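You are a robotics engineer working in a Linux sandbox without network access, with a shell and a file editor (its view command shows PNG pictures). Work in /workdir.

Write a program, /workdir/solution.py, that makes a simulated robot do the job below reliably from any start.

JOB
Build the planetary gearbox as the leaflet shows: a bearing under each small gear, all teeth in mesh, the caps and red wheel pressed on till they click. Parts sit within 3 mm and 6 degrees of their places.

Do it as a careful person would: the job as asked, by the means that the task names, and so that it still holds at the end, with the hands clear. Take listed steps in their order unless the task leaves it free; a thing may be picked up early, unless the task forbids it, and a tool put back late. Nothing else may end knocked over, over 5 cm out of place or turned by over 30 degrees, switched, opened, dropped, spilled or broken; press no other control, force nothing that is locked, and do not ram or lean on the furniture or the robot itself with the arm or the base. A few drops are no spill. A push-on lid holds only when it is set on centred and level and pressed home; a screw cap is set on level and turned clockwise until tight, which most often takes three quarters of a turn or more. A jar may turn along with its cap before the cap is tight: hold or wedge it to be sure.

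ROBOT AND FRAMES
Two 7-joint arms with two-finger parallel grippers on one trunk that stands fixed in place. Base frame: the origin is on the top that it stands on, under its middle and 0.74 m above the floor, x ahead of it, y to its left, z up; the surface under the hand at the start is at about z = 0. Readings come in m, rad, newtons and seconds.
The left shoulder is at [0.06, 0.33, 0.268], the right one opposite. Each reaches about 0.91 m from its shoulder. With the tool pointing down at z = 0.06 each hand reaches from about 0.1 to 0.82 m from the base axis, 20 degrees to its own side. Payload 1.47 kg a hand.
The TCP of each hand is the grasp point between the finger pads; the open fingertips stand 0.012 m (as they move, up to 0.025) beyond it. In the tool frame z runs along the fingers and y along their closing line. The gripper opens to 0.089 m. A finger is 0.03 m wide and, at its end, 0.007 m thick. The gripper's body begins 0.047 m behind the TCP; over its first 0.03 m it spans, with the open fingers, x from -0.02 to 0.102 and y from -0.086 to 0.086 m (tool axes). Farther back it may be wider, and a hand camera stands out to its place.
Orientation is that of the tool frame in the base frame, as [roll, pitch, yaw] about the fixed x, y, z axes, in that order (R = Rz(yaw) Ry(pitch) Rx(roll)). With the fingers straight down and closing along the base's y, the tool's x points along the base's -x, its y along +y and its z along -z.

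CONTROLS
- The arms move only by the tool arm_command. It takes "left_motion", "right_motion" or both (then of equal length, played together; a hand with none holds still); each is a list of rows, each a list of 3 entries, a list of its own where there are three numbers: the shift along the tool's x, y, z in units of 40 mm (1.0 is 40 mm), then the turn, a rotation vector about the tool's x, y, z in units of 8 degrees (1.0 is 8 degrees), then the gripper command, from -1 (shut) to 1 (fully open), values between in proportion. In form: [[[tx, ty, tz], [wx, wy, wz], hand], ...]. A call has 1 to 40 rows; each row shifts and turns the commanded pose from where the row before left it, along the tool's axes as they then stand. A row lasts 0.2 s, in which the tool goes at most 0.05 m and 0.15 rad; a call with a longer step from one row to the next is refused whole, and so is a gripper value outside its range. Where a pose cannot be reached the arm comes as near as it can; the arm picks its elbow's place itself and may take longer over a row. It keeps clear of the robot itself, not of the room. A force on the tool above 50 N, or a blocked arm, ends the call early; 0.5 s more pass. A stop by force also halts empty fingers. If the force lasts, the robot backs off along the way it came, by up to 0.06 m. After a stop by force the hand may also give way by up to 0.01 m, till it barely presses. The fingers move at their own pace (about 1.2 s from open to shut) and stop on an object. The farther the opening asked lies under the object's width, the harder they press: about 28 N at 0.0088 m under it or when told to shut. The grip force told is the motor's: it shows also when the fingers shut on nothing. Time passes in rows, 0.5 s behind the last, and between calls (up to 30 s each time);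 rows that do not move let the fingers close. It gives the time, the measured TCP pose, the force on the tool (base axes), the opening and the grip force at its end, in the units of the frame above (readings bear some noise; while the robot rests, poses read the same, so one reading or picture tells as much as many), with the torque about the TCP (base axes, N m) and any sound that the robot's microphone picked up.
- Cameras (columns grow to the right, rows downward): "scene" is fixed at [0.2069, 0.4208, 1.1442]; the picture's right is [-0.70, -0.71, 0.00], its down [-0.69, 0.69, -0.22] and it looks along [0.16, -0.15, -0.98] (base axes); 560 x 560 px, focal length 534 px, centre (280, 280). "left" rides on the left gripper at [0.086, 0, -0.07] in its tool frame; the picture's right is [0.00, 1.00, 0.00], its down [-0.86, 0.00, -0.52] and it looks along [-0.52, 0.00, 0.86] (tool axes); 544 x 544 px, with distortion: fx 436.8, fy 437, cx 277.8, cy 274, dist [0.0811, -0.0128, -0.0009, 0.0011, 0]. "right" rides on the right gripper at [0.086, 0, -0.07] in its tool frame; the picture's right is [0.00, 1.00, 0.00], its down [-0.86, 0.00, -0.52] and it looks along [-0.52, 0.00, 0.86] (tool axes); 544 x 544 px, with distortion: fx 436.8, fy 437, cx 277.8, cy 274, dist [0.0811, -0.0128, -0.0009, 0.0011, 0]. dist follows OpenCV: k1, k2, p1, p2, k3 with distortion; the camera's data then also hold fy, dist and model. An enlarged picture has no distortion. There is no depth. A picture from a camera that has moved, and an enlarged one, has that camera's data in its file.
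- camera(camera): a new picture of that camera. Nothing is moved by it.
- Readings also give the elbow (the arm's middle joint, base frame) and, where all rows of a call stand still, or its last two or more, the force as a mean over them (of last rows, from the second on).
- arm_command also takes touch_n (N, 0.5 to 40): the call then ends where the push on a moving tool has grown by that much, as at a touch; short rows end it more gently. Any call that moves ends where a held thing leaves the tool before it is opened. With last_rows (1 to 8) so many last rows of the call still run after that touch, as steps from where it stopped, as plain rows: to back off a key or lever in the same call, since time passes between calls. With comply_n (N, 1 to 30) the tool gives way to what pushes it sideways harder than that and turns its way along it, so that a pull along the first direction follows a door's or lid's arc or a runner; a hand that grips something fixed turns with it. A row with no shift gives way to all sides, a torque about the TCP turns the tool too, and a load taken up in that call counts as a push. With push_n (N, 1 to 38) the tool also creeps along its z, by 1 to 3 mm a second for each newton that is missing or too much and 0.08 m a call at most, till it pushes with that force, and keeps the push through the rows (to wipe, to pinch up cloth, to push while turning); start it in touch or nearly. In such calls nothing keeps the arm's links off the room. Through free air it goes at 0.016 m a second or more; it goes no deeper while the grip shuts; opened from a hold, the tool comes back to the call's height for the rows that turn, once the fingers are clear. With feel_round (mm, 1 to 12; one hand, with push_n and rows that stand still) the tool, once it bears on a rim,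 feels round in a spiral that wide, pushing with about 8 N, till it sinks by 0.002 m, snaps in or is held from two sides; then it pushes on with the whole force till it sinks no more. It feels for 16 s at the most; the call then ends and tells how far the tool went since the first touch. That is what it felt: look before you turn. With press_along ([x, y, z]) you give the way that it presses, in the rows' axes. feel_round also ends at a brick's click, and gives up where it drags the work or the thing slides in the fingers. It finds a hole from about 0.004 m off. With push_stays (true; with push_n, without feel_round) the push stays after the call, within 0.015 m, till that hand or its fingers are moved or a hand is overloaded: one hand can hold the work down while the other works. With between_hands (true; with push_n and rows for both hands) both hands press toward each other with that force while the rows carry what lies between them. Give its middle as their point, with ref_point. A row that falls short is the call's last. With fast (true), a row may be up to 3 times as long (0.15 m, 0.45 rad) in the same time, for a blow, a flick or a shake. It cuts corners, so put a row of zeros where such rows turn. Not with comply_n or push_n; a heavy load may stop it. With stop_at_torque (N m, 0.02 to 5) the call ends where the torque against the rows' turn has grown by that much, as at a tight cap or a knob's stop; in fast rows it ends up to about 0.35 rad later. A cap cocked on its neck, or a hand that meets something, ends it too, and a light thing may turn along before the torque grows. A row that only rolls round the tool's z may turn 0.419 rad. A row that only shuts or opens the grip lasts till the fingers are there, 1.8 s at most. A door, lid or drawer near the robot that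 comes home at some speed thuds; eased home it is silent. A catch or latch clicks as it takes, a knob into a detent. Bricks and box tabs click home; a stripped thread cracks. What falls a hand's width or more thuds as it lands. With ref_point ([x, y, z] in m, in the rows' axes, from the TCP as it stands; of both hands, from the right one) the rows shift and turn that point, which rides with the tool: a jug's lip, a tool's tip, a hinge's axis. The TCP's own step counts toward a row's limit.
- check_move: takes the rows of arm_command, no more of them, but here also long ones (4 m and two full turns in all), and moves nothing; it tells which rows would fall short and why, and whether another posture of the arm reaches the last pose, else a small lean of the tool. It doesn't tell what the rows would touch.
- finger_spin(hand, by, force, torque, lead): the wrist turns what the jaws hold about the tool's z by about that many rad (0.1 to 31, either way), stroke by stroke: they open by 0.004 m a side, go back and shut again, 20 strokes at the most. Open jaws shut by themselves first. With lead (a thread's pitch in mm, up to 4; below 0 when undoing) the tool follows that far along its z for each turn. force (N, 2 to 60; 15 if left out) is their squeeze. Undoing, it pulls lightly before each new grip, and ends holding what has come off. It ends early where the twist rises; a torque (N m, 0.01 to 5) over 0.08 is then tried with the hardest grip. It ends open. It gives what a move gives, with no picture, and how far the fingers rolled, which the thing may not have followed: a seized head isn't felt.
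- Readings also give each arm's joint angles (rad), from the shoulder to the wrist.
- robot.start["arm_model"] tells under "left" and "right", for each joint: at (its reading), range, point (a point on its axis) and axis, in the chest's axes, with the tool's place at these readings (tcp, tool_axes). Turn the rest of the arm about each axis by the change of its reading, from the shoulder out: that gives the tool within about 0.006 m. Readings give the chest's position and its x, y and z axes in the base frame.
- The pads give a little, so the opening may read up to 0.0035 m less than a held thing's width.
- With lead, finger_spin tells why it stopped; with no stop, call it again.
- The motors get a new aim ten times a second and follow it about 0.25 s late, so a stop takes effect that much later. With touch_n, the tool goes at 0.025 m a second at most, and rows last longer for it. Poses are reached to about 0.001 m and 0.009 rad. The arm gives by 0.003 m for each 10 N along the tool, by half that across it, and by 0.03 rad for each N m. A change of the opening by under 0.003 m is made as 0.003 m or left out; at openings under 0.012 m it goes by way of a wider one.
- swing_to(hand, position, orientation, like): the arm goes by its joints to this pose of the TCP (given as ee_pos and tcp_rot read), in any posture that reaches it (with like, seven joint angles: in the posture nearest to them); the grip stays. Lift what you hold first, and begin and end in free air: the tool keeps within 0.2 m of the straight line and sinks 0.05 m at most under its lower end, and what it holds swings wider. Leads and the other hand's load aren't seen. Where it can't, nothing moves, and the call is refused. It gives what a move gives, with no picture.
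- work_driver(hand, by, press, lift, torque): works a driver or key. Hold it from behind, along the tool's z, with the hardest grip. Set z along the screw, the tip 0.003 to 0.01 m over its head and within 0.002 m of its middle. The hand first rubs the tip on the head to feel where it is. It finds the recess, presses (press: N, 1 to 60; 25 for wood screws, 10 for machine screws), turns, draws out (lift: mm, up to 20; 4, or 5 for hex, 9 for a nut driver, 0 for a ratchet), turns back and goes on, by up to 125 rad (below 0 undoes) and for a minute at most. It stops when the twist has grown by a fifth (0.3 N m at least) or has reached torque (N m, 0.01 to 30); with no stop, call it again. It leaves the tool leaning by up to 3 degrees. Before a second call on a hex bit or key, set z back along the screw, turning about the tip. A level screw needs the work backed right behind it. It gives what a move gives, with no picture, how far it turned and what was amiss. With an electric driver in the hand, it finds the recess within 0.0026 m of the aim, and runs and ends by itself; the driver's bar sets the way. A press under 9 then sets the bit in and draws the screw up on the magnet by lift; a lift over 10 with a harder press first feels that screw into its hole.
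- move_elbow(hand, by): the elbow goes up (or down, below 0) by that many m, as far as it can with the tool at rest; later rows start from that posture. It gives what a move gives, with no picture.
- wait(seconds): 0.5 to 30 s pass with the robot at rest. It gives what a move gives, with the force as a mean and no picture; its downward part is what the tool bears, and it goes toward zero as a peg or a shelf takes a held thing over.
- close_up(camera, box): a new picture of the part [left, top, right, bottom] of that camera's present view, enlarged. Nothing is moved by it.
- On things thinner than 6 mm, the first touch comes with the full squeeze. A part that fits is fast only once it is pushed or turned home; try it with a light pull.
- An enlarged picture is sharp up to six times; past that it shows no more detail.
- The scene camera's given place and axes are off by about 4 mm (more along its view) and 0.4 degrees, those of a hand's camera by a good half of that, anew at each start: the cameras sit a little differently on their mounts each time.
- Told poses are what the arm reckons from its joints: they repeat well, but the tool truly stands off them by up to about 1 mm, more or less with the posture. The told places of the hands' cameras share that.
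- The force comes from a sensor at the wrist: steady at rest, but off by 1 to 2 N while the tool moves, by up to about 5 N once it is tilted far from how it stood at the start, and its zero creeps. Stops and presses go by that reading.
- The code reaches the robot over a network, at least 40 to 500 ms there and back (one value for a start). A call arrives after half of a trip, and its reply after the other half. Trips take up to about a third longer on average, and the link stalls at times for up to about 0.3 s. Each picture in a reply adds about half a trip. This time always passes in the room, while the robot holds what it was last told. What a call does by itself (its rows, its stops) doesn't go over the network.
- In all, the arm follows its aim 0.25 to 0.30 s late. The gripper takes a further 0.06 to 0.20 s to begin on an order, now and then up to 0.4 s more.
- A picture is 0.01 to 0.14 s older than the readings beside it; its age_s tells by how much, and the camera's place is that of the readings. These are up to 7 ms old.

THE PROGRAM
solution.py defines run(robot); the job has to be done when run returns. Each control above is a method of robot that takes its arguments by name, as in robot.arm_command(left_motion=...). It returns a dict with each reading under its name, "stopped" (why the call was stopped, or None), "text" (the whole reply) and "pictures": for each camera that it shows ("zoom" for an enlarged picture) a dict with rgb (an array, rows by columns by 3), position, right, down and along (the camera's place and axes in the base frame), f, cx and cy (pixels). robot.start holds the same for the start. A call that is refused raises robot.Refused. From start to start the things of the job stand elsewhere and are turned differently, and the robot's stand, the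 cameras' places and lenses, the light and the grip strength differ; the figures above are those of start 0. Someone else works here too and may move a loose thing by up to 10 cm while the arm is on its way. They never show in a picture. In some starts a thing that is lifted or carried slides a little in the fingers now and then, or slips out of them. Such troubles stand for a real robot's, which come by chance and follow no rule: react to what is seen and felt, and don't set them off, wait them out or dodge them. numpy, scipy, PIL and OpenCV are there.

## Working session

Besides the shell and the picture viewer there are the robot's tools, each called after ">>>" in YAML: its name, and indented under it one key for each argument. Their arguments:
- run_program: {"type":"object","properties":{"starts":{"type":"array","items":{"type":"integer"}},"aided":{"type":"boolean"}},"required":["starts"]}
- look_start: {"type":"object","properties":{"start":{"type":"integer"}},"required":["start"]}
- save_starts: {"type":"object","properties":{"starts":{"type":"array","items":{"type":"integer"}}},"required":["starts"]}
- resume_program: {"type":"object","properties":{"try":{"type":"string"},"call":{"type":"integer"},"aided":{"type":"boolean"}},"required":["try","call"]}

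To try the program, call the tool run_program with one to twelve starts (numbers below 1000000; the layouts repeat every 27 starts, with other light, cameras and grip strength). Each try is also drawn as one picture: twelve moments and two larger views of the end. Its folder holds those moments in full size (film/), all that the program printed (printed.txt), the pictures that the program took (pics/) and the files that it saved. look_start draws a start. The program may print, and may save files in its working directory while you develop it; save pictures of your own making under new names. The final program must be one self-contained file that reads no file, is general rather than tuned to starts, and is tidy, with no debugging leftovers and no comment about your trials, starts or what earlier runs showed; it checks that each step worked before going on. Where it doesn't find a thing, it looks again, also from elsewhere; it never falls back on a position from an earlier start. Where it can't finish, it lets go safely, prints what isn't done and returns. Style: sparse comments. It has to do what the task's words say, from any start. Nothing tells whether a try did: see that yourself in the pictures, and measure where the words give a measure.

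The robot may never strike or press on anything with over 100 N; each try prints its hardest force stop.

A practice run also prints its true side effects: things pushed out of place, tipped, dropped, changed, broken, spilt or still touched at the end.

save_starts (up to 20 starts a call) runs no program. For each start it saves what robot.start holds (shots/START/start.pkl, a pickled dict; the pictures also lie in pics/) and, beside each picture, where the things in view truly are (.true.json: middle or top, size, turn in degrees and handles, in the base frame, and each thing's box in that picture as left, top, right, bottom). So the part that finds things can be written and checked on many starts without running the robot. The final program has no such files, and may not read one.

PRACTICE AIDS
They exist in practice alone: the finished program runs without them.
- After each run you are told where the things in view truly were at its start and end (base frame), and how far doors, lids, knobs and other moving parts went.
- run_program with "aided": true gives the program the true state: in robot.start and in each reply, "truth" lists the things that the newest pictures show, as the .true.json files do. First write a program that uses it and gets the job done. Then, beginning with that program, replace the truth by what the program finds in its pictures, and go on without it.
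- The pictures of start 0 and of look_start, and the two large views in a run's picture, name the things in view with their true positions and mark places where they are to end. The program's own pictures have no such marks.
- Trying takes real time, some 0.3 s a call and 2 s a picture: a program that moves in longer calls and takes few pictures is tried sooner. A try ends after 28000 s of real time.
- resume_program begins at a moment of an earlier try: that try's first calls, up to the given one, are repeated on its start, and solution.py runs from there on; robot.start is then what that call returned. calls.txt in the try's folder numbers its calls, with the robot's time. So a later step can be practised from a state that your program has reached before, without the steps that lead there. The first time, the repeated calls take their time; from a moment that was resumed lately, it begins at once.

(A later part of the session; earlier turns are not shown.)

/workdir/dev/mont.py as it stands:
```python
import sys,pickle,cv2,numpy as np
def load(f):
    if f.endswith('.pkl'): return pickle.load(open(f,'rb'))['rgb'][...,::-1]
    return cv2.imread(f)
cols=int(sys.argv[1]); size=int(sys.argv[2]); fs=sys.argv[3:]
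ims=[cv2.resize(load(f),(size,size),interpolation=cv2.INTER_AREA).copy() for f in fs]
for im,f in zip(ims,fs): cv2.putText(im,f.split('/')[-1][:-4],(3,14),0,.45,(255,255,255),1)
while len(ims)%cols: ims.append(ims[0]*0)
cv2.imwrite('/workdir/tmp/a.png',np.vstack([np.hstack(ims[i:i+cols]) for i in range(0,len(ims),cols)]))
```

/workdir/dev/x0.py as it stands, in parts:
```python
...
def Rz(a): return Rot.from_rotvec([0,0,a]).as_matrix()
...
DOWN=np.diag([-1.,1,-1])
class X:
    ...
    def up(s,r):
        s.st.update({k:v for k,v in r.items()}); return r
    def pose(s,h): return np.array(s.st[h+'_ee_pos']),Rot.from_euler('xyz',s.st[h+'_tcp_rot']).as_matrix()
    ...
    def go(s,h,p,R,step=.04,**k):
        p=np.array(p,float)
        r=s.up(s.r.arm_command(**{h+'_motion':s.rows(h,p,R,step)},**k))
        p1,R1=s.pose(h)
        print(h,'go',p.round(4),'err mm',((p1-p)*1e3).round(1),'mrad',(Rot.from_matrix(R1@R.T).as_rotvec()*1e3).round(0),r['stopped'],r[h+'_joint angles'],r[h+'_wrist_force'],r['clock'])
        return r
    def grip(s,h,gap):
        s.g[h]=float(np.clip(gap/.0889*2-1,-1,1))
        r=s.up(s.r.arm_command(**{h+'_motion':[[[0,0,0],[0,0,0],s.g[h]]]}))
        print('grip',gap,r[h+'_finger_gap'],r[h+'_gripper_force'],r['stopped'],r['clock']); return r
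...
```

View /workdir/tmp/a.png

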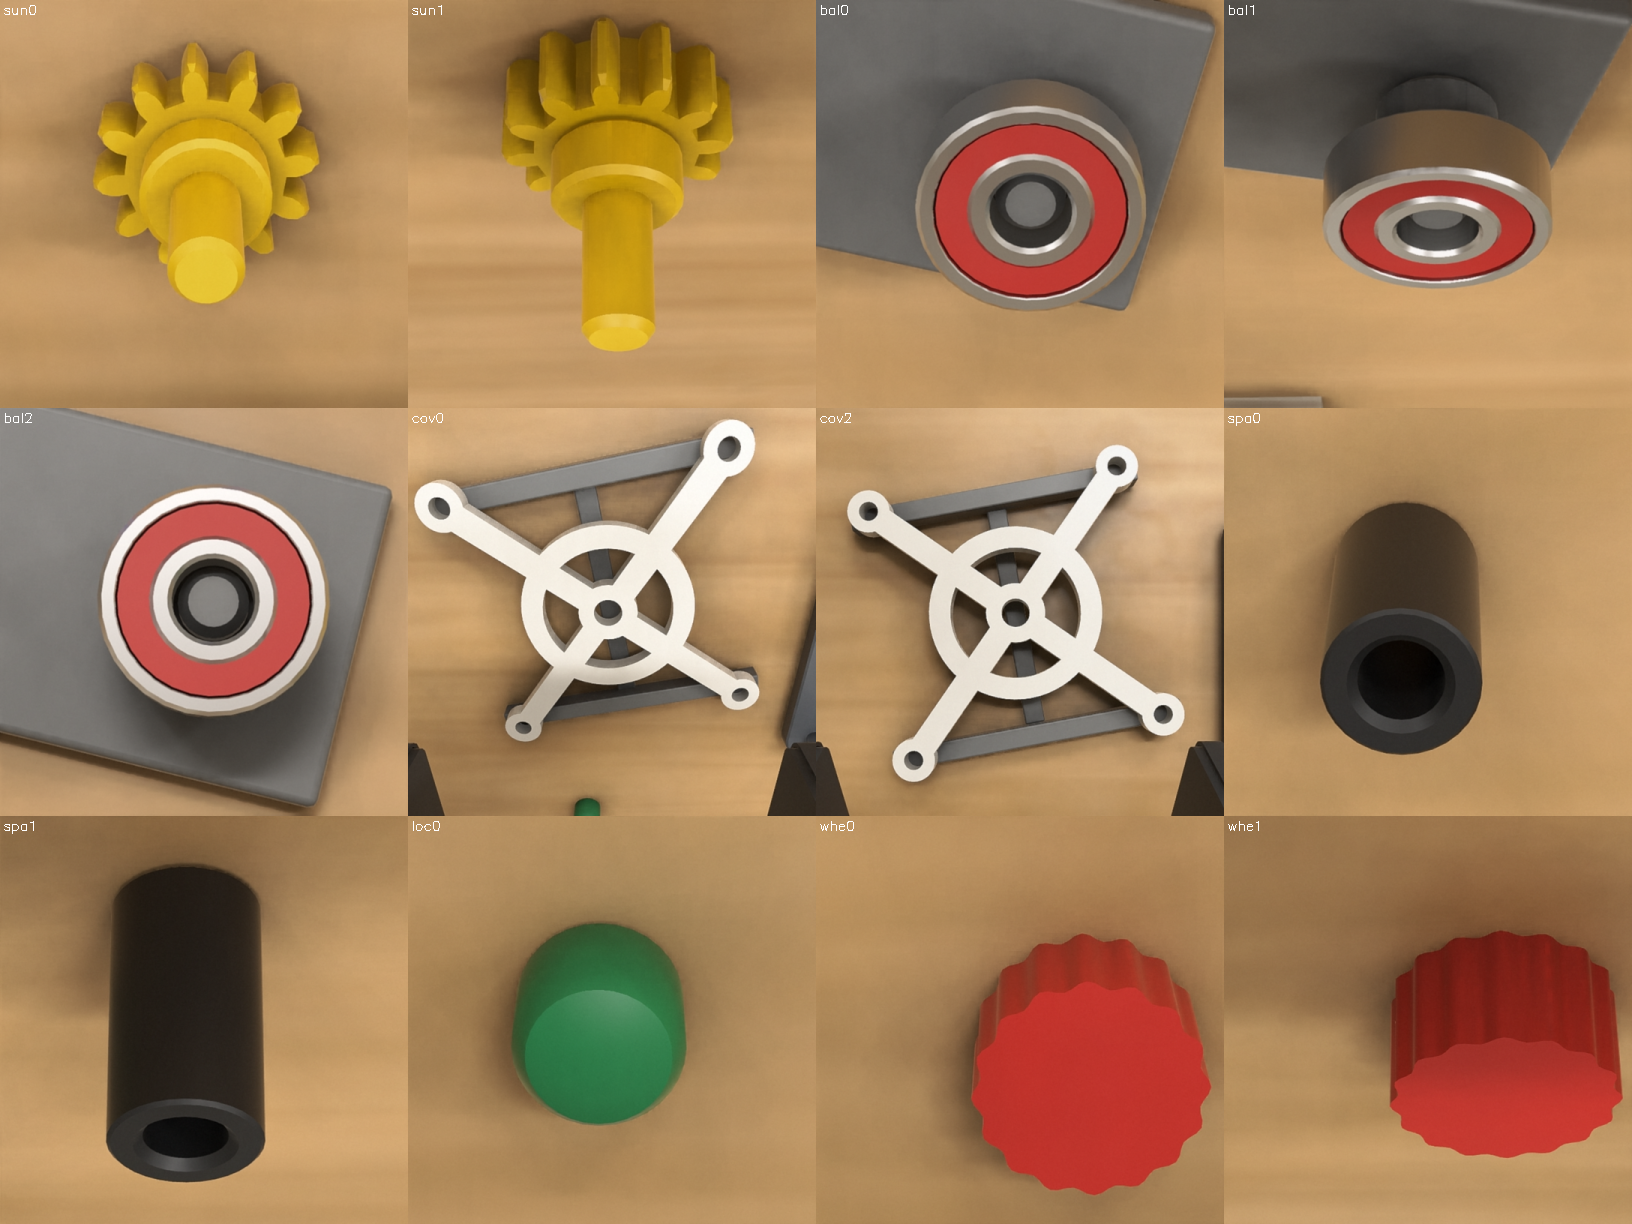

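```bash
cd /workdir; cat > dev/x1.py <<'E'
class Kin:
    def __init__(s,start,h):
        m=start['arm_model'][h]; s.at=np.array(m['at']); s.rng=np.array(m['range'])
        A=np.array(start['chest axes']).T; c=np.array(start['chest position'])
        s.pt=np.array(m['point'])@A.T+c; s.ax=np.array(m['axis'])@A.T; s.ax/=np.linalg.norm(s.ax,axis=1)[:,None]
        s.p=A@m['tcp']+c; s.R=A@np.array(m['tool_axes']).T; s.sg=np.array([-1,1,-1,1,-1,1,-1.]) if s.ax[0,2]<0 else np.ones(7)
    def fk(s,q):
        R=np.eye(3); t=np.zeros(3); P=[];A=[]
        for i in range(7):
            P.append(R@s.pt[i]+t); A.append(R@s.ax[i])
            Q=Rot.from_rotvec(s.ax[i]*(q[i]-s.at[i])).as_matrix()
            t=t+R@(s.pt[i]-Q@s.pt[i]); R=R@Q
        return R@s.p+t,R@s.R,np.array(P),np.array(A)
    def ik(s,p,R):
        d=p-s.pt[0]; az=np.arctan2(d[1],d[0]); q7=(az-np.arctan2(R[1,0],R[0,0])+np.pi)%(2*np.pi)-np.pi
        q=np.array([az,0,0,2.,0,1.2,q7])*s.sg
        for i in range(60):
            p0,R0,P,A=s.fk(q); e=np.r_[p-p0,Rot.from_matrix(R@R0.T).as_rotvec()]
            J=np.vstack([np.cross(A,p0-P).T,A.T]); J[:,2]=0
            dq=J.T@np.linalg.solve(J@J.T+1e-4*np.eye(6),e); q+=dq/max(1,np.abs(dq).max()/.3)
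        return q
def swing(x,h,p,R):
    q=Kin(x.r.start,h).ik(np.array(p,float),R)
    r=x.up(x.r.swing_to(hand=h,position=list(map(float,p)),orientation=Rot.from_matrix(R).as_euler('xyz').tolist(),like=q.tolist()))
    p1,R1=x.pose(h)
    print('swing',np.round(p,3),'err',((p1-p)*1e3).round(1),(Rot.from_matrix(R1@R.T).as_rotvec()*1e3).round(0),q.round(3),r[h+'_joint angles'],r['stopped'],r['clock'])
    print('   fk err',((Kin(x.r.start,h).fk(r[h+'_joint angles'])[0]-p1)*1e3).round(1))
    return r
E
cat dev/x0.py dev/x1.py > solution.py; cat >> solution.py <<'E'
def run(robot):
    x=X(robot); h='left'
    r=swing(x,h,[.3,.5,.25],Rz(2.)@DOWN); print(r['text'][-300:])
    swing(x,h,[.3,.1,.25],Rz(-2.)@DOWN)
    R=Rz(2.)@DOWN
    swing(x,h,[.3,.1,.2],R)
    p0,R0=x.pose(h)
    def step(d,n=1,pad=0,w=(0,0,0),**k):
        r=x.up(robot.arm_command(left_motion=[[(R.T@np.array(d)/40/n).tolist(),(np.array(w)/1e3/np.radians(8)/n).tolist(),1]]*n+[[[0,0,0],[0,0,0],1]]*pad,**k))
        p1,R1=x.pose(h)
        print(d,w,n,pad,k,((p1-p0)*1e3).round(1),(Rot.from_matrix(R1@R0.T).as_rotvec()*1e3).round(0),r['left_joint angles'],r['clock'])
    for i in range(8): step([.2,0,0])
    for i in range(6): step([-.05,0,0])
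    for i in range(8): step([0,0,-2])
    for i in range(4): step([0,0,-.01])
    for i in range(4): step([0,0,-4],n=8,pad=3)
    for i in range(4): step([0,0,-4],n=4,touch_n=3)
    for i in range(4): step([0,1,0],n=1,pad=5)
    for i in range(4): step([0,0,0],n=1,w=(0,0,2))
    for i in range(6): swing(x,h,[.3,.1,.2],R)
E
```

```text
(no output)
```

>>> run_program:
  starts: [16]

```text
start 16: the program ran to its end; ended at 79 s after 51 calls; force stops 0; side effects: none; picture: runs/005_start16/film.png
truly, at the start (base frame, m): gearbox base middle [0.307, 0.04, 0.03], turned -90.0 degrees; ball bearing middle [0.441, 0.334, 0.016], turned -104.0 degrees; ball bearing middle [0.431, 0.296, 0.016], turned -104.0 degrees; ball bearing middle [0.421, 0.257, 0.016], turned -104.0 degrees; ball bearing middle [0.411, 0.218, 0.016], turned -104.0 degrees; sun gear middle [0.452, 0.443, 0.025], turned -53.0 degrees; planet gear middle [0.18, 0.4, 0.013], turned 34.0 degrees; planet gear middle [0.338, 0.233, 0.013], turned -18.0 degrees; planet gear middle [0.33, 0.348, 0.013], turned 25.0 degrees; ring gear middle [0.216, 0.205, 0.008], turned -91.0 degrees; spacer middle [0.153, -0.273, 0.015], turned 69.0 degrees; spacer middle [0.422, -0.313, 0.015], turned -11.0 degrees; spacer middle [0.489, -0.358, 0.015], turned 19.0 degrees; cover frame middle [0.284, -0.14, 0.014], turned -80.0 degrees; locking cap middle [0.44, -0.156, 0.008], turned -23.0 degrees; locking cap middle [0.419, -0.352, 0.008], turned -129.0 degrees
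truly, at the end (base frame, m): gearbox base middle [0.307, 0.04, 0.03], turned -90.0 degrees; ball bearing middle [0.441, 0.334, 0.016], turned -104.0 degrees; ball bearing middle [0.431, 0.296, 0.016], turned -104.0 degrees; ball bearing middle [0.421, 0.257, 0.016], turned -104.0 degrees; ball bearing middle [0.411, 0.218, 0.016], turned -104.0 degrees; sun gear middle [0.452, 0.443, 0.025], turned -53.0 degrees; planet gear middle [0.18, 0.4, 0.013], turned 34.0 degrees; planet gear middle [0.338, 0.233, 0.013], turned -18.0 degrees; planet gear middle [0.33, 0.348, 0.013], turned 25.0 degrees; ring gear middle [0.216, 0.205, 0.008], turned -91.0 degrees; spacer middle [0.153, -0.273, 0.015], turned 69.0 degrees; spacer middle [0.422, -0.313, 0.015], turned -11.0 degrees; spacer middle [0.489, -0.358, 0.015], turned 19.0 degrees; cover frame middle [0.284, -0.14, 0.014], turned -80.0 degrees; locking cap middle [0.44, -0.156, 0.008], turned -23.0 degrees; locking cap middle [0.419, -0.352, 0.008], turned -129.0 degrees
13, -0.377] 54.2
[0, 0, -4] (0, 0, 0) 4 0 {'touch_n': 3} [  1.3  -0.1 -40.3] [-1. -0.  1.] [0.754, -0.37, 0.009, 2.618, -0.002, 0.897, -0.377] 55.9
[0, 0, -4] (0, 0, 0) 4 0 {'touch_n': 3} [  1.5  -0.4 -43.8] [-1. -0.  1.] [0.754, -0.365, 0.009, 2.621, -0.002, 0.887, -0.377] 57.6
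[0, 0, -4] (0, 0, 0) 4 0 {'touch_n': 3} [  1.6  -0.1 -47.6] [-1. -0.  1.] [0.754, -0.358, 0.009, 2.628, -0.002, 0.873, -0.377] 59.4
[0, 1, 0] (0, 0, 0) 1 5 {} [  1.    0.6 -47.5] [-1. -0.  1.] [0.754, -0.361, 0.009, 2.632, -0.002, 0.873, -0.377] 61.5
[0, 1, 0] (0, 0, 0) 1 5 {} [  1.7   1.8 -47.6] [-1. -0.  1.] [0.752, -0.363, 0.005, 2.634, -0.002, 0.873, -0.38] 63.5
[0, 1, 0] (0, 0, 0) 1 5 {} [  0.8   3.  -47.6] [-1. -0.  1.] [0.75, -0.367, 0.005, 2.637, -0.003, 0.873, -0.382] 65.6
[0, 1, 0] (0, 0, 0) 1 5 {} [  1.4   4.4 -48. ] [-1. -0.  1.] [0.749, -0.368, 0.003, 2.639, -0.003, 0.873, -0.384] 67.7
[0, 0, 0] (0, 0, 2) 1 0 {} [  1.4   4.4 -48. ] [-1. -0.  1.] [0.749, -0.368, 0.003, 2.639, -0.003, 0.873, -0.384] 68.7
[0, 0, 0] (0, 0, 2) 1 0 {} [  1.4   4.4 -48. ] [-1. -0. -7.] [0.75, -0.368, 0.002, 2.639, -0.003, 0.873, -0.393] 69.8
[0, 0, 0] (0, 0, 2) 1 0 {} [  1.4   4.4 -48. ] [-1. -0. -7.] [0.75, -0.368, 0.002, 2.639, -0.003, 0.873, -0.393] 70.9
[0, 0, 0] (0, 0, 2) 1 0 {} [  1.4   4.4 -48. ] [-1. -0. -7.] [0.75, -0.368, 0.002, 2.639, -0.003, 0.873, -0.393] 72.0
swing [0.3 0.1 0.2] err [0.2 0.  0.7] [-3. -5.  2.] [ 0.764 -0.441  0.     2.548 -0.     1.034 -0.377] [0.75, -0.447, 0.012, 2.553, 0.005, 1.03, -0.379] None 73.3
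   fk err [ 0.   0.6 -0.2]
swing [0.3 0.1 0.2] err [0.1 0.1 0. ] [-2. -5.  2.] [ 0.764 -0.441  0.     2.548 -0.     1.034 -0.377] [0.75, -0.445, 0.012, 2.552, 0.005, 1.03, -0.379] None 74.4
   fk err [0.3 0.3 0.2]
swing [0.3 0.1 0.2] err [0.1 0.1 0.1] [-2. -5.  2.] [ 0.764 -0.441  0.     2.548 -0.     1.034 -0.377] [0.752, -0.445, 0.012, 2.552, 0.005, 1.03, -0.379] None 75.5
   fk err [-0.2 -0.2  0.1]
swing [0.3 0.1 0.2] err [0.1 0.1 0.1] [-2. -5.  2.] [ 0.764 -0.441  0.     2.548 -0.     1.034 -0.377] [0.752, -0.445, 0.012, 2.552, 0.005, 1.03, -0.379] None 76.5
   fk err [-0.2 -0.2  0.1]
swing [0.3 0.1 0.2] err [0.1 0.  0.1] [-2. -5.  2.] [ 0.764 -0.441  0.     2.548 -0.     1.034 -0.377] [0.752, -0.445, 0.012, 2.552, 0.005, 1.03, -0.379] None 77.8
   fk err [-0.2 -0.1  0.1]
swing [0.3 0.1 0.2] err [0.1 0.1 0.1] [-2. -5.  2.] [ 0.764 -0.441  0.     2.548 -0.     1.034 -0.377] [0.752, -0.445, 0.012, 2.552, 0.005, 1.03, -0.379] None 78.9
   fk err [-0.2 -0.2  0.1]
```

```bash
cd /workdir; cat runs/005_start16/printed.txt
```

```text
swing [0.3  0.5  0.25] err [ 0.  -0.3 -0.6] [-1. -1.  1.] [-0.616 -0.633  0.     2.536 -0.     1.239 -1.757] [-0.628, -0.634, 0.009, 2.538, 0.009, 1.237, -1.765] None 2.8
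   fk err [ 0.  -0.2  0.2]
st_torque: [-0.01, 0.0, 0.0]
right_finger_gap: 0.0889
right_gripper_force: 0.1
right_joint angles: [1.417, -0.553, -0.843, 2.147, -0.412, 1.401, -2.414]
right_elbow: [0.0801, -0.4591, 0.536]
chest position: [-0.0001, 0.0, 0.2679]
chest axes: [[1.0, 0.0001, 0.0], [-0.0001, 1.0, 0.0], [0.0, 0.0, 1.0]]
swing [0.3  0.1  0.25] err [ 0.  -0.3  0.4] [3. 0. 3.] [ 0.764 -0.486  0.     2.436 -0.     1.192  1.906] [0.749, -0.483, 0.016, 2.433, 0.005, 1.196, 1.906] None 8.0
   fk err [-0.7  0.  -0.5]
swing [0.3 0.1 0.2] err [ 0.6  0.  -0.1] [ 5. -2.  1.] [ 0.764 -0.441  0.     2.548 -0.     1.034 -0.377] [0.759, -0.438, 0.005, 2.546, -0.002, 1.035, -0.375] None 11.6
   fk err [0.1 0.2 0.1]
[0.2, 0, 0] (0, 0, 0) 1 0 {} [0.  0.1 0.1] [-1. -0.  1.] [0.759, -0.438, 0.005, 2.546, -0.002, 1.035, -0.374] 12.7
[0.2, 0, 0] (0, 0, 0) 1 0 {} [0.  0.1 0.1] [-1. -0.  1.] [0.759, -0.438, 0.005, 2.546, -0.002, 1.035, -0.374] 13.8
[0.2, 0, 0] (0, 0, 0) 1 0 {} [0.  0.1 0.1] [-1. -0.  1.] [0.759, -0.438, 0.005, 2.546, -0.002, 1.035, -0.374] 14.8
[0.2, 0, 0] (0, 0, 0) 1 0 {} [0.  0.1 0.1] [-1. -0.  1.] [0.759, -0.438, 0.005, 2.546, -0.002, 1.035, -0.374] 15.9
[0.2, 0, 0] (0, 0, 0) 1 0 {} [0.  0.1 0.1] [-1. -0.  1.] [0.759, -0.438, 0.005, 2.546, -0.002, 1.035, -0.374] 16.9
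[0.2, 0, 0] (0, 0, 0) 1 0 {} [0.8 0.5 0.1] [-1. -0.  1.] [0.757, -0.436, 0.005, 2.545, -0.002, 1.035, -0.377] 18.1
[0.2, 0, 0] (0, 0, 0) 1 0 {} [0.7 0.4 0.2] [-1. -0.  1.] [0.757, -0.436, 0.005, 2.545, -0.002, 1.035, -0.375] 19.2
[0.2, 0, 0] (0, 0, 0) 1 0 {} [ 1.2 -0.7  0. ] [-1. -0.  1.] [0.759, -0.433, 0.005, 2.543, -0.002, 1.035, -0.375] 20.4
[-0.05, 0, 0] (0, 0, 0) 1 0 {} [ 1.3 -0.7  0. ] [-1. -0.  1.] [0.759, -0.433, 0.005, 2.543, -0.002, 1.035, -0.375] 21.5
[-0.05, 0, 0] (0, 0, 0) 1 0 {} [ 1.3 -0.7  0. ] [-1. -0.  1.] [0.759, -0.433, 0.005, 2.543, -0.002, 1.035, -0.375] 22.6
[-0.05, 0, 0] (0, 0, 0) 1 0 {} [ 1.3 -0.7  0. ] [-1. -0.  1.] [0.759, -0.433, 0.005, 2.543, -0.002, 1.035, -0.375] 23.8
[-0.05, 0, 0] (0, 0, 0) 1 0 {} [ 1.3 -0.7  0. ] [-1. -0.  1.] [0.759, -0.433, 0.005, 2.543, -0.002, 1.035, -0.375] 24.9
[-0.05, 0, 0] (0, 0, 0) 1 0 {} [ 1.3 -0.7  0. ] [-1. -0.  1.] [0.759, -0.433, 0.005, 2.543, -0.002, 1.035, -0.375] 26.0
[-0.05, 0, 0] (0, 0, 0) 1 0 {} [ 1.3 -0.7  0. ] [-1. -0.  1.] [0.759, -0.433, 0.005, 2.543, -0.002, 1.035, -0.375] 27.0
[0, 0, -2] (0, 0, 0) 1 0 {} [ 1.3 -0.3 -2. ] [-1. -0.  1.] [0.757, -0.431, 0.005, 2.546, -0.002, 1.028, -0.375] 28.1
[0, 0, -2] (0, 0, 0) 1 0 {} [ 1.1 -0.5 -4. ] [-1. -0.  1.] [0.757, -0.428, 0.005, 2.55, -0.002, 1.021, -0.375] 29.2
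[0, 0, -2] (0, 0, 0) 1 0 {} [ 1.2 -0.6 -6.3] [-1. -0.  1.] [0.757, -0.426, 0.005, 2.555, -0.002, 1.014, -0.375] 30.2
[0, 0, -2] (0, 0, 0) 1 0 {} [ 0.7  0.2 -8.6] [-1. -0.  1.] [0.757, -0.424, 0.005, 2.562, -0.002, 1.007, -0.375] 31.4
[0, 0, -2] (0, 0, 0) 1 0 {} [  0.9   0.3 -10.5] [-1. -0.  1.] [0.757, -0.422, 0.005, 2.566, -0.002, 1.0, -0.375] 32.5
[0, 0, -2] (0, 0, 0) 1 0 {} [  0.7   0.2 -12.5] [-1. -0.  1.] [0.757, -0.419, 0.005, 2.569, -0.002, 0.995, -0.375] 33.6
[0, 0, -2] (0, 0, 0) 1 0 {} [  1.    0.  -14.4] [-1. -0.  1.] [0.757, -0.415, 0.005, 2.573, -0.002, 0.988, -0.375] 34.7
[0, 0, -2] (0, 0, 0) 1 0 {} [  1.    0.1 -15.5] [-1. -0.  1.] [0.757, -0.414, 0.005, 2.574, -0.002, 0.983, -0.375] 35.8
[0, 0, -0.01] (0, 0, 0) 1 0 {} [  1.    0.1 -15.5] [-1. -0.  1.] [0.757, -0.414, 0.005, 2.574, -0.002, 0.983, -0.375] 36.9
[0, 0, -0.01] (0, 0, 0) 1 0 {} [  1.    0.1 -15.5] [-1. -0.  1.] [0.757, -0.414, 0.005, 2.574, -0.002, 0.983, -0.375] 37.9
[0, 0, -0.01] (0, 0, 0) 1 0 {} [  1.    0.1 -15.5] [-1. -0.  1.] [0.757, -0.414, 0.005, 2.574, -0.002, 0.983, -0.375] 39.0
[0, 0, -0.01] (0, 0, 0) 1 0 {} [  1.    0.1 -15.5] [-1. -0.  1.] [0.757, -0.414, 0.005, 2.574, -0.002, 0.983, -0.375] 40.1
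[0, 0, -4] (0, 0, 0) 8 3 {} [  1.1   0.1 -20.3] [-1. -0.  1.] [0.756, -0.407, 0.007, 2.583, -0.002, 0.967, -0.377] 43.2
[0, 0, -4] (0, 0, 0) 8 3 {} [  1.2   0.  -23.4] [-1. -0.  1.] [0.756, -0.4, 0.007, 2.588, -0.002, 0.955, -0.377] 46.3
[0, 0, -4] (0, 0, 0) 8 3 {} [  1.1   0.1 -28.3] [-1. -0.  1.] [0.756, -0.394, 0.007, 2.597, -0.002, 0.941, -0.377] 49.4
[0, 0, -4] (0, 0, 0) 8 3 {} [  1.    0.  -31.6] [-1. -0.  1.] [0.756, -0.387, 0.007, 2.602, -0.002, 0.929, -0.377] 52.6
[0, 0, -4] (0, 0, 0) 4 0 {'touch_n': 3} [  1.5  -0.1 -36.2] [-1. -0.  1.] [0.756, -0.377, 0.007, 2.609, -0.002, 0.913, -0.377] 54.2
[0, 0, -4] (0, 0, 0) 4 0 {'touch_n': 3} [  1.3  -0.1 -40.3] [-1. -0.  1.] [0.754, -0.37, 0.009, 2.618, -0.002, 0.897, -0.377] 55.9
[0, 0, -4] (0, 0, 0) 4 0 {'touch_n': 3} [  1.5  -0.4 -43.8] [-1. -0.  1.] [0.754, -0.365, 0.009, 2.621, -0.002, 0.887, -0.377] 57.6
[0, 0, -4] (0, 0, 0) 4 0 {'touch_n': 3} [  1.6  -0.1 -47.6] [-1. -0.  1.] [0.754, -0.358, 0.009, 2.628, -0.002, 0.873, -0.377] 59.4
[0, 1, 0] (0, 0, 0) 1 5 {} [  1.    0.6 -47.5] [-1. -0.  1.] [0.754, -0.361, 0.009, 2.632, -0.002, 0.873, -0.377] 61.5
[0, 1, 0] (0, 0, 0) 1 5 {} [  1.7   1.8 -47.6] [-1. -0.  1.] [0.752, -0.363, 0.005, 2.634, -0.002, 0.873, -0.38] 63.5
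[0, 1, 0] (0, 0, 0) 1 5 {} [  0.8   3.  -47.6] [-1. -0.  1.] [0.75, -0.367, 0.005, 2.637, -0.003, 0.873, -0.382] 65.6
[0, 1, 0] (0, 0, 0) 1 5 {} [  1.4   4.4 -48. ] [-1. -0.  1.] [0.749, -0.368, 0.003, 2.639, -0.003, 0.873, -0.384] 67.7
[0, 0, 0] (0, 0, 2) 1 0 {} [  1.4   4.4 -48. ] [-1. -0.  1.] [0.749, -0.368, 0.003, 2.639, -0.003, 0.873, -0.384] 68.7
[0, 0, 0] (0, 0, 2) 1 0 {} [  1.4   4.4 -48. ] [-1. -0. -7.] [0.75, -0.368, 0.002, 2.639, -0.003, 0.873, -0.393] 69.8
[0, 0, 0] (0, 0, 2) 1 0 {} [  1.4   4.4 -48. ] [-1. -0. -7.] [0.75, -0.368, 0.002, 2.639, -0.003, 0.873, -0.393] 70.9
[0, 0, 0] (0, 0, 2) 1 0 {} [  1.4   4.4 -48. ] [-1. -0. -7.] [0.75, -0.368, 0.002, 2.639, -0.003, 0.873, -0.393] 72.0
swing [0.3 0.1 0.2] err [0.2 0.  0.7] [-3. -5.  2.] [ 0.764 -0.441  0.     2.548 -0.     1.034 -0.377] [0.75, -0.447, 0.012, 2.553, 0.005, 1.03, -0.379] None 73.3
   fk err [ 0.   0.6 -0.2]
swing [0.3 0.1 0.2] err [0.1 0.1 0. ] [-2. -5.  2.] [ 0.764 -0.441  0.     2.548 -0.     1.034 -0.377] [0.75, -0.445, 0.012, 2.552, 0.005, 1.03, -0.379] None 74.4
   fk err [0.3 0.3 0.2]
swing [0.3 0.1 0.2] err [0.1 0.1 0.1] [-2. -5.  2.] [ 0.764 -0.441  0.     2.548 -0.     1.034 -0.377] [0.752, -0.445, 0.012, 2.552, 0.005, 1.03, -0.379] None 75.5
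   fk err [-0.2 -0.2  0.1]
swing [0.3 0.1 0.2] err [0.1 0.1 0.1] [-2. -5.  2.] [ 0.764 -0.441  0.     2.548 -0.     1.034 -0.377] [0.752, -0.445, 0.012, 2.552, 0.005, 1.03, -0.379] None 76.5
   fk err [-0.2 -0.2  0.1]
swing [0.3 0.1 0.2] err [0.1 0.  0.1] [-2. -5.  2.] [ 0.764 -0.441  0.     2.548 -0.     1.034 -0.377] [0.752, -0.445, 0.012, 2.552, 0.005, 1.03, -0.379] None 77.8
   fk err [-0.2 -0.1  0.1]
swing [0.3 0.1 0.2] err [0.1 0.1 0.1] [-2. -5.  2.] [ 0.764 -0.441  0.     2.548 -0.     1.034 -0.377] [0.752, -0.445, 0.012, 2.552, 0.005, 1.03, -0.379] None 78.9
   fk err [-0.2 -0.2  0.1]
```

```bash
cd /workdir; ls . dev runs
```

```text
.:
dev
pics
runs
shots
solution.py
start0
tmp

dev:
mont.py
x0.py
x1.py

runs:
003_start16
004_start16
005_start16
```

```bash
cd /workdir; cat > dev/cam.py <<'E'
import numpy as np, cv2, json, pickle
class Pic:
    def __init__(s,d):
        s.d=d; s.rgb=d['rgb']; s.c=np.array(d['position']); s.M=np.array([d['right'],d['down'],d['along']])
        s.f=d['f']; s.k=np.array([d['cx'],d['cy']]); s.dist=d.get('dist')
    def proj(s,P):
        q=(np.asarray(P)-s.c)@s.M.T; u=q[...,:2]/q[...,2:]
        if s.dist is not None:
            r2=(u*u).sum(-1,keepdims=True); u=u*(1+s.dist[0]*r2+s.dist[1]*r2*r2)
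        return u*s.f+s.k-.5
    def ray(s,uv):
        u=(np.asarray(uv,float)+.5-s.k)/s.f
        if s.dist is not None:
            v=u
            for i in range(6):
                r2=(v*v).sum(-1,keepdims=True); v=u/(1+s.dist[0]*r2+s.dist[1]*r2*r2)
            u=v
        return np.concatenate([u,np.ones_like(u[...,:1])],-1)@s.M
    def on(s,uv,z=0):
        r=s.ray(uv); return s.c+r*((z-s.c[2])/r[...,2:])
    def warp(s,P):
        u=s.proj(P).astype(np.float32); return cv2.remap(s.rgb,u[...,0],u[...,1],cv2.INTER_LINEAR)
def load(f):
    if f.endswith('.pkl'): return Pic(pickle.load(open(f,'rb')))
    d=json.load(open(f[:-4]+'.json')); d['rgb']=cv2.imread(f)[...,::-1].copy(); return Pic(d)
E
cat > tmp/leaf.py <<'E'
import sys; sys.path.insert(0,'dev')
from cam import *
p=load('runs/003_start16/pics/007_zoom.png')
A=p.on([203,543],.002);B=p.on([455,265],.002); print(A,B,np.linalg.norm(A-B))
u=(B-A)/np.linalg.norm(B-A); n=np.cross([0,0,1],u)
for base,uv in ((A,[0,262]),(B,[322,3])):
    r=p.ray(uv); t=((base-p.c)@u)/(r@u); P=p.c+t*r-base; print(P@n,P[2],np.degrees(np.arctan2(P[2],P@n)))
a=np.radians(50); v=n*np.cos(a)+np.array([0,0,1])*np.sin(a)
g=np.mgrid[.34:-.02:-.0005,-.02:.46:.0005]
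P=A+g[0][...,None]*v+g[1][...,None]*u
im=p.warp(P)
q=load('shots/16/pics/000_right.png').warp(P); q2=load('shots/16/pics/000_left.png').warp(P)
cv2.imwrite('tmp/a.png',np.hstack([im,np.maximum(q,q2)])[...,::-1])
E
python3 tmp/leaf.py
```

```text
[0.5192917  0.31555673 0.002     ] [ 0.52694615 -0.09939421  0.002     ] 0.41502153134298314
0.12731563130832 0.20523864091700644 58.18744262509779
0.12781825048752385 0.230179721802599 60.95669046158358
```

View /workdir/tmp/a.png

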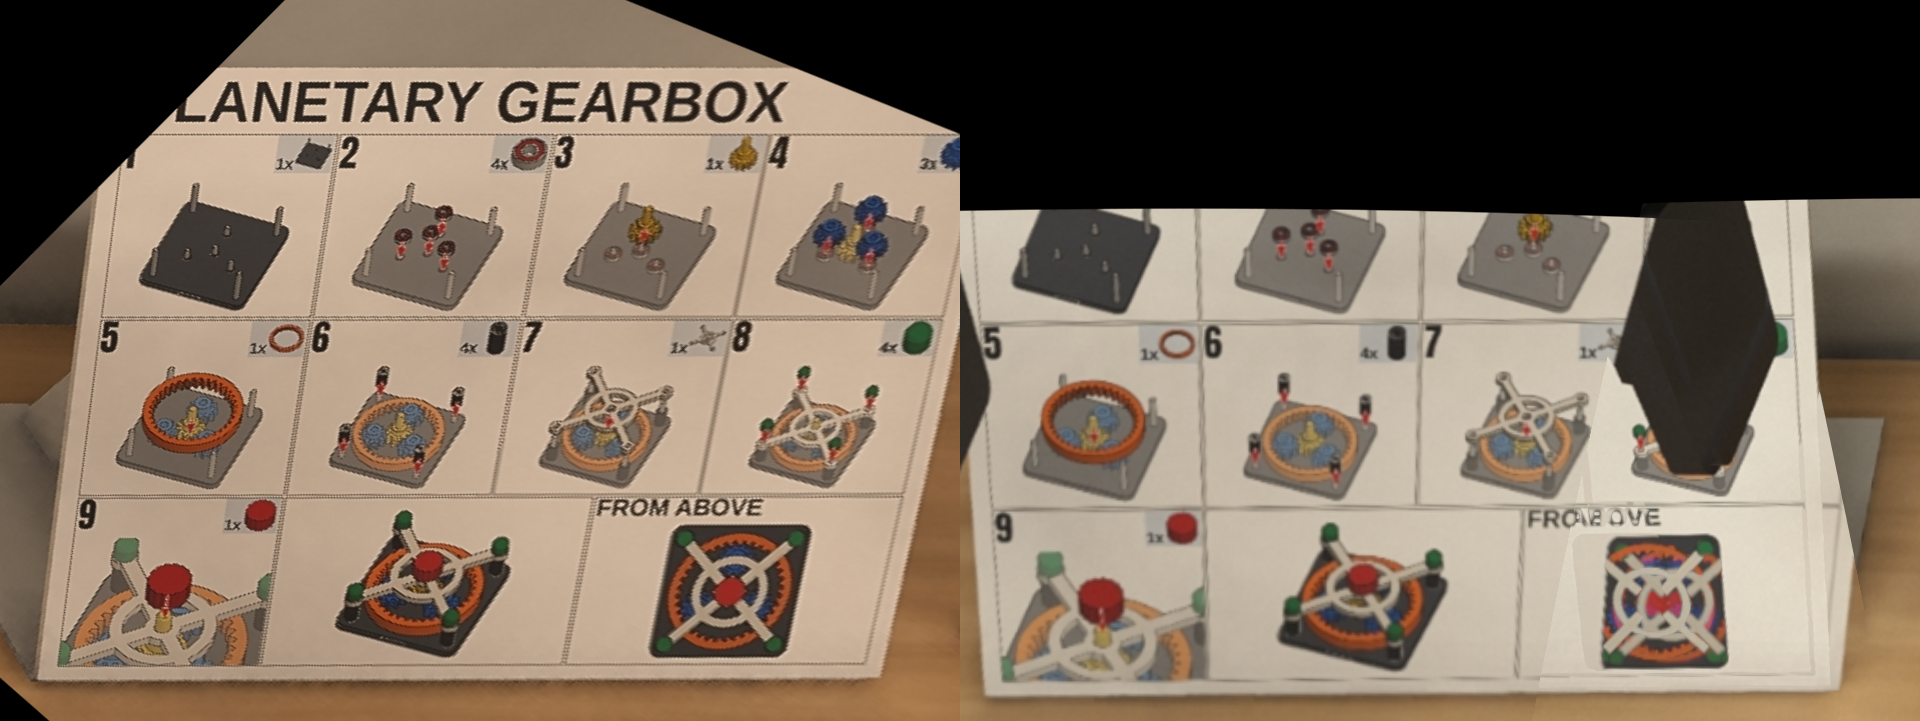

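```bash
cd /workdir; cat dev/x0.py dev/x1.py > solution.py; cat >> solution.py <<'E'
def run(robot):
    x=X(robot)
    def full(h,name,box=(0,0,544,544)):
        z=robot.close_up(camera=h,box=list(box))['pictures']['zoom']; z['left']=x.pose('left'); z['right_']=x.pose('right'); z['gap']=x.st['left_finger_gap']; z['q']=x.st['left_joint angles']
        pickle.dump(z,open(name+'.pkl','wb'))
    def aim(h,c,target):
        a=np.array(target)-c; a/=np.linalg.norm(a); r=np.cross(a,[0,0,1.]); r/=np.linalg.norm(r); d=np.cross(a,r)
        M=np.array([[0,1,0],[-.856,0,-.5168],[-.5168,0,.856]])
        R=np.array([r,d,a]).T@M
        R=np.array([-r,-d,a]).T@M
        x.swing=swing(x,h,np.array(c)-R@[.0857,0,-.0711],R)
    x.go('right',[.38,-.25,.33],DOWN)
    swing(x,'left',[.33,.3,.2],Rz(np.pi)@DOWN)
    aim('right',np.array([.33,-.17,.27]),[.33,.3,.27])
    full('right','side_open',(130,110,430,410)); full('right','all')
    x.grip('left',.02); full('right','side_20',(130,110,430,410))
    swing(x,'left',[.33,.3,.2],Rz(np.pi/2)@DOWN); full('right','front_20',(130,110,430,410))
    x.grip('left',.0889); full('right','front_open',(130,110,430,410))
    swing(x,'right',[.3,-.3,.3],Rz(np.pi)@DOWN)
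    swing(x,'left',[.35,.4,.3],Rz(np.pi)@DOWN)
    aim('right',np.array([.3,-.25,.3]),[0,0,.1]); full('right','mast0')
    swing(x,'right',[.3,-.4,.3],Rz(np.pi)@DOWN)
    for z in (.1,.3,.5):
        swing(x,'left',[.3,.0,z+.1],Rz(np.pi)@DOWN)
        r=robot.check_move(left_motion=[[[-.25,0,0],[0,0,0],1]]*40); print(z+.1,r['text'])
    swing(x,'left',[.3,.33,.2],Rz(np.pi)@DOWN)
    r=robot.check_move(left_motion=[[[0,0,4.],[0,0,0],1]]+[[[-.125,0,0],[0,0,0],1]]*39); print(r['text'])
E
```

```text
(no output)
```

>>> run_program:
  starts: [22]
  aided: true

```text
start 22: the program crashed; ended at 32 s after 21 calls; force stops 0; side effects: none; picture: runs/006_start22/film.png
truly, at the start (base frame, m): gearbox base middle [0.293, 0.053, 0.03], turned 94.0 degrees; ball bearing middle [0.394, 0.35, 0.016], turned -114.0 degrees; ball bearing middle [0.378, 0.313, 0.016], turned -114.0 degrees; ball bearing middle [0.362, 0.276, 0.016], turned -114.0 degrees; ball bearing middle [0.346, 0.24, 0.016], turned -114.0 degrees; sun gear middle [0.369, 0.448, 0.025], turned -76.0 degrees; planet gear middle [0.26, 0.322, 0.013], turned -176.0 degrees; planet gear middle [0.473, 0.353, 0.013], turned 68.0 degrees; planet gear middle [0.283, 0.435, 0.013], turned 29.0 degrees; ring gear middle [0.085, 0.161, 0.008], turned 89.0 degrees; spacer middle [0.121, -0.061, 0.015], turned -65.0 degrees; spacer middle [0.422, -0.242, 0.015], turned -40.0 degrees; spacer middle [0.249, -0.268, 0.015], turned -143.0 degrees; spacer middle [0.136, -0.118, 0.015], turned 153.0 degrees; cover frame middle [0.28, -0.14, 0.014], turned -90.0 degrees; locking cap middle [0.424, -0.131, 0.008], turned -107.0 degrees
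truly, at the end (base frame, m): gearbox base middle [0.293, 0.053, 0.03], turned 94.0 degrees; ball bearing middle [0.394, 0.35, 0.016], turned -114.0 degrees; ball bearing middle [0.378, 0.313, 0.016], turned -114.0 degrees; ball bearing middle [0.362, 0.276, 0.016], turned -114.0 degrees; ball bearing middle [0.346, 0.24, 0.016], turned -114.0 degrees; sun gear middle [0.369, 0.448, 0.025], turned -76.0 degrees; planet gear middle [0.26, 0.322, 0.013], turned -176.0 degrees; planet gear middle [0.473, 0.353, 0.013], turned 68.0 degrees; planet gear middle [0.283, 0.435, 0.013], turned 29.0 degrees; ring gear middle [0.085, 0.161, 0.008], turned 89.0 degrees; spacer middle [0.121, -0.061, 0.015], turned -65.0 degrees; spacer middle [0.422, -0.242, 0.015], turned -40.0 degrees; spacer middle [0.249, -0.268, 0.015], turned -143.0 degrees; spacer middle [0.136, -0.118, 0.015], turned 153.0 degrees; cover frame middle [0.28, -0.14, 0.014], turned -90.0 degrees; locking cap middle [0.424, -0.131, 0.008], turned -107.0 degrees
.     1.473  0.124] [0.119, -0.84, 0.0, 2.508, 0.002, 1.473, 0.12] None 21.2
   fk err [ 0.   0.1 -0.2]
swing [0.35 0.4  0.3 ] err [-0.4  0.5 -0.1] [-3.  2.  0.] [-0.237 -0.625  0.     2.389  0.     1.378 -0.237] [-0.236, -0.623, -0.002, 2.388, 0.0, 1.381, -0.237] None 23.4
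   fk err [-0.2 -0.4 -0.4]
swing [ 0.215 -0.179  0.285] err [-0.4 -0.  -0.3] [-1. -1. -1.] [ 0.245 -0.742  0.     2.537  0.442  1.685  0.914] [0.229, -0.745, 0.012, 2.538, 0.447, 1.688, 0.909] None 25.2
   fk err [0.1 0.1 0.2]
swing [ 0.3 -0.4  0.3] err [ 0.2 -0.7 -0.3] [-1.  0.  0.] [-0.284 -0.807  0.     2.491 -0.     1.457 -0.284] [-0.284, -0.805, -0.002, 2.491, 0.0, 1.456, -0.286] None 27.6
   fk err [-0.   0.2  0.1]
swing [0.3 0.  0.2] err [-0.4  0.1 -0.3] [ 2. -2.  0.] [ 0.942 -0.172  0.     2.311  0.     1.002  0.942] [0.902, -0.173, 0.04, 2.313, 0.005, 1.002, 0.939] None 29.7
   fk err [ 0.1  0.3 -0.1]
0.2 left hand would fall short: row 28, 29, 30, 31, 32, 33, 34, 35, 36, 37, 38, 39, 40 (row 28: the arm would meet the robot's body; short by 0.007 m and 0.0 rad; no clear posture reaches the last pose from here; it does with the tool turned by [0.367, -0.367, 0.0] rad about the base axes)
swing [0.3 0.  0.4] err [-0.1  0.1  0.1] [-2. -4. -0.] [ 0.942 -0.21   0.     1.77   0.     1.581  0.942] [0.867, -0.213, 0.065, 1.773, 0.012, 1.578, 0.93] None 31.4
   fk err [ 0.1 -0.2 -0. ]
0.4 left hand would fall short: row 33, 34, 35, 36, 37, 38, 39, 40 (row 33: the arm would meet the robot's body; short by 0.006 m and 0.0 rad; no clear posture reaches the last pose from here)
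Traceback (most recent call last):
  File "solution.py", line 87, in run
    swing(x,'left',[.3,.0,z+.1],Rz(np.pi)@DOWN)
    ~~~~~^^^^^^^^^^^^^^^^^^^^^^^^^^^^^^^^^^^^^^
  File "solution.py", line 59, in swing
    r=x.up(x.r.swing_to(hand=h,position=list(map(float,p)),orientation=Rot.from_matrix(R).as_euler('xyz').tolist(),like=q.tolist()))
           ~~~~~~~~~~~~^^^^^^^^^^^^^^^^^^^^^^^^^^^^^^^^^^^^^^^^^^^^^^^^^^^^^^^^^^^^^^^^^^^^^^^^^^^^^^^^^^^^^^^^^^^^^^^^^^^^^^^^^^^^
Refused: it found no way there; nothing moved
```

```bash
cd /workdir; cat > tmp/g.py <<'E'
import sys; sys.path.insert(0,'dev')
from cam import *
out=[]
for n,ax in (('side_open',0),('side_20',0),('front_20',1),('front_open',1)):
    p=load(f'runs/006_start22/{n}.pkl'); t,R=p.d['left']
    g=np.mgrid[-.2:.04:.0004,-.1:.11:.0004]
    P=t+g[0][...,None]*R[:,2]+g[1][...,None]*R[:,ax]
    im=p.warp(P).copy(); im=(255*(im/255.)**.6).astype(np.uint8)
    for v in np.arange(-.2,.041,.02): y=int((v+.2)/.0004); cv2.line(im,(0,y),(999,y),(0,255,0),1); cv2.putText(im,'%d'%round(v*1e3),(0,y-2),0,.4,(255,0,0))
    for v in np.arange(-.1,.111,.02): x=int((v+.1)/.0004); cv2.line(im,(x,0),(x,999),(0,255,0),1); cv2.putText(im,'%d'%round(v*1e3),(x+2,12),0,.4,(255,0,0))
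    out.append(im)
a=np.hstack(out[1:]); b=np.hstack([cv2.resize(load(f'runs/006_start22/{n}.pkl').rgb[::-1,::-1],(525,525)) for n in ('all','mast0','side_open')])
cv2.imwrite('tmp/a.png',np.vstack([a,b[:,:a.shape[1]]])[...,::-1])
E
python3 tmp/g.py
```

```text
(no output)
```

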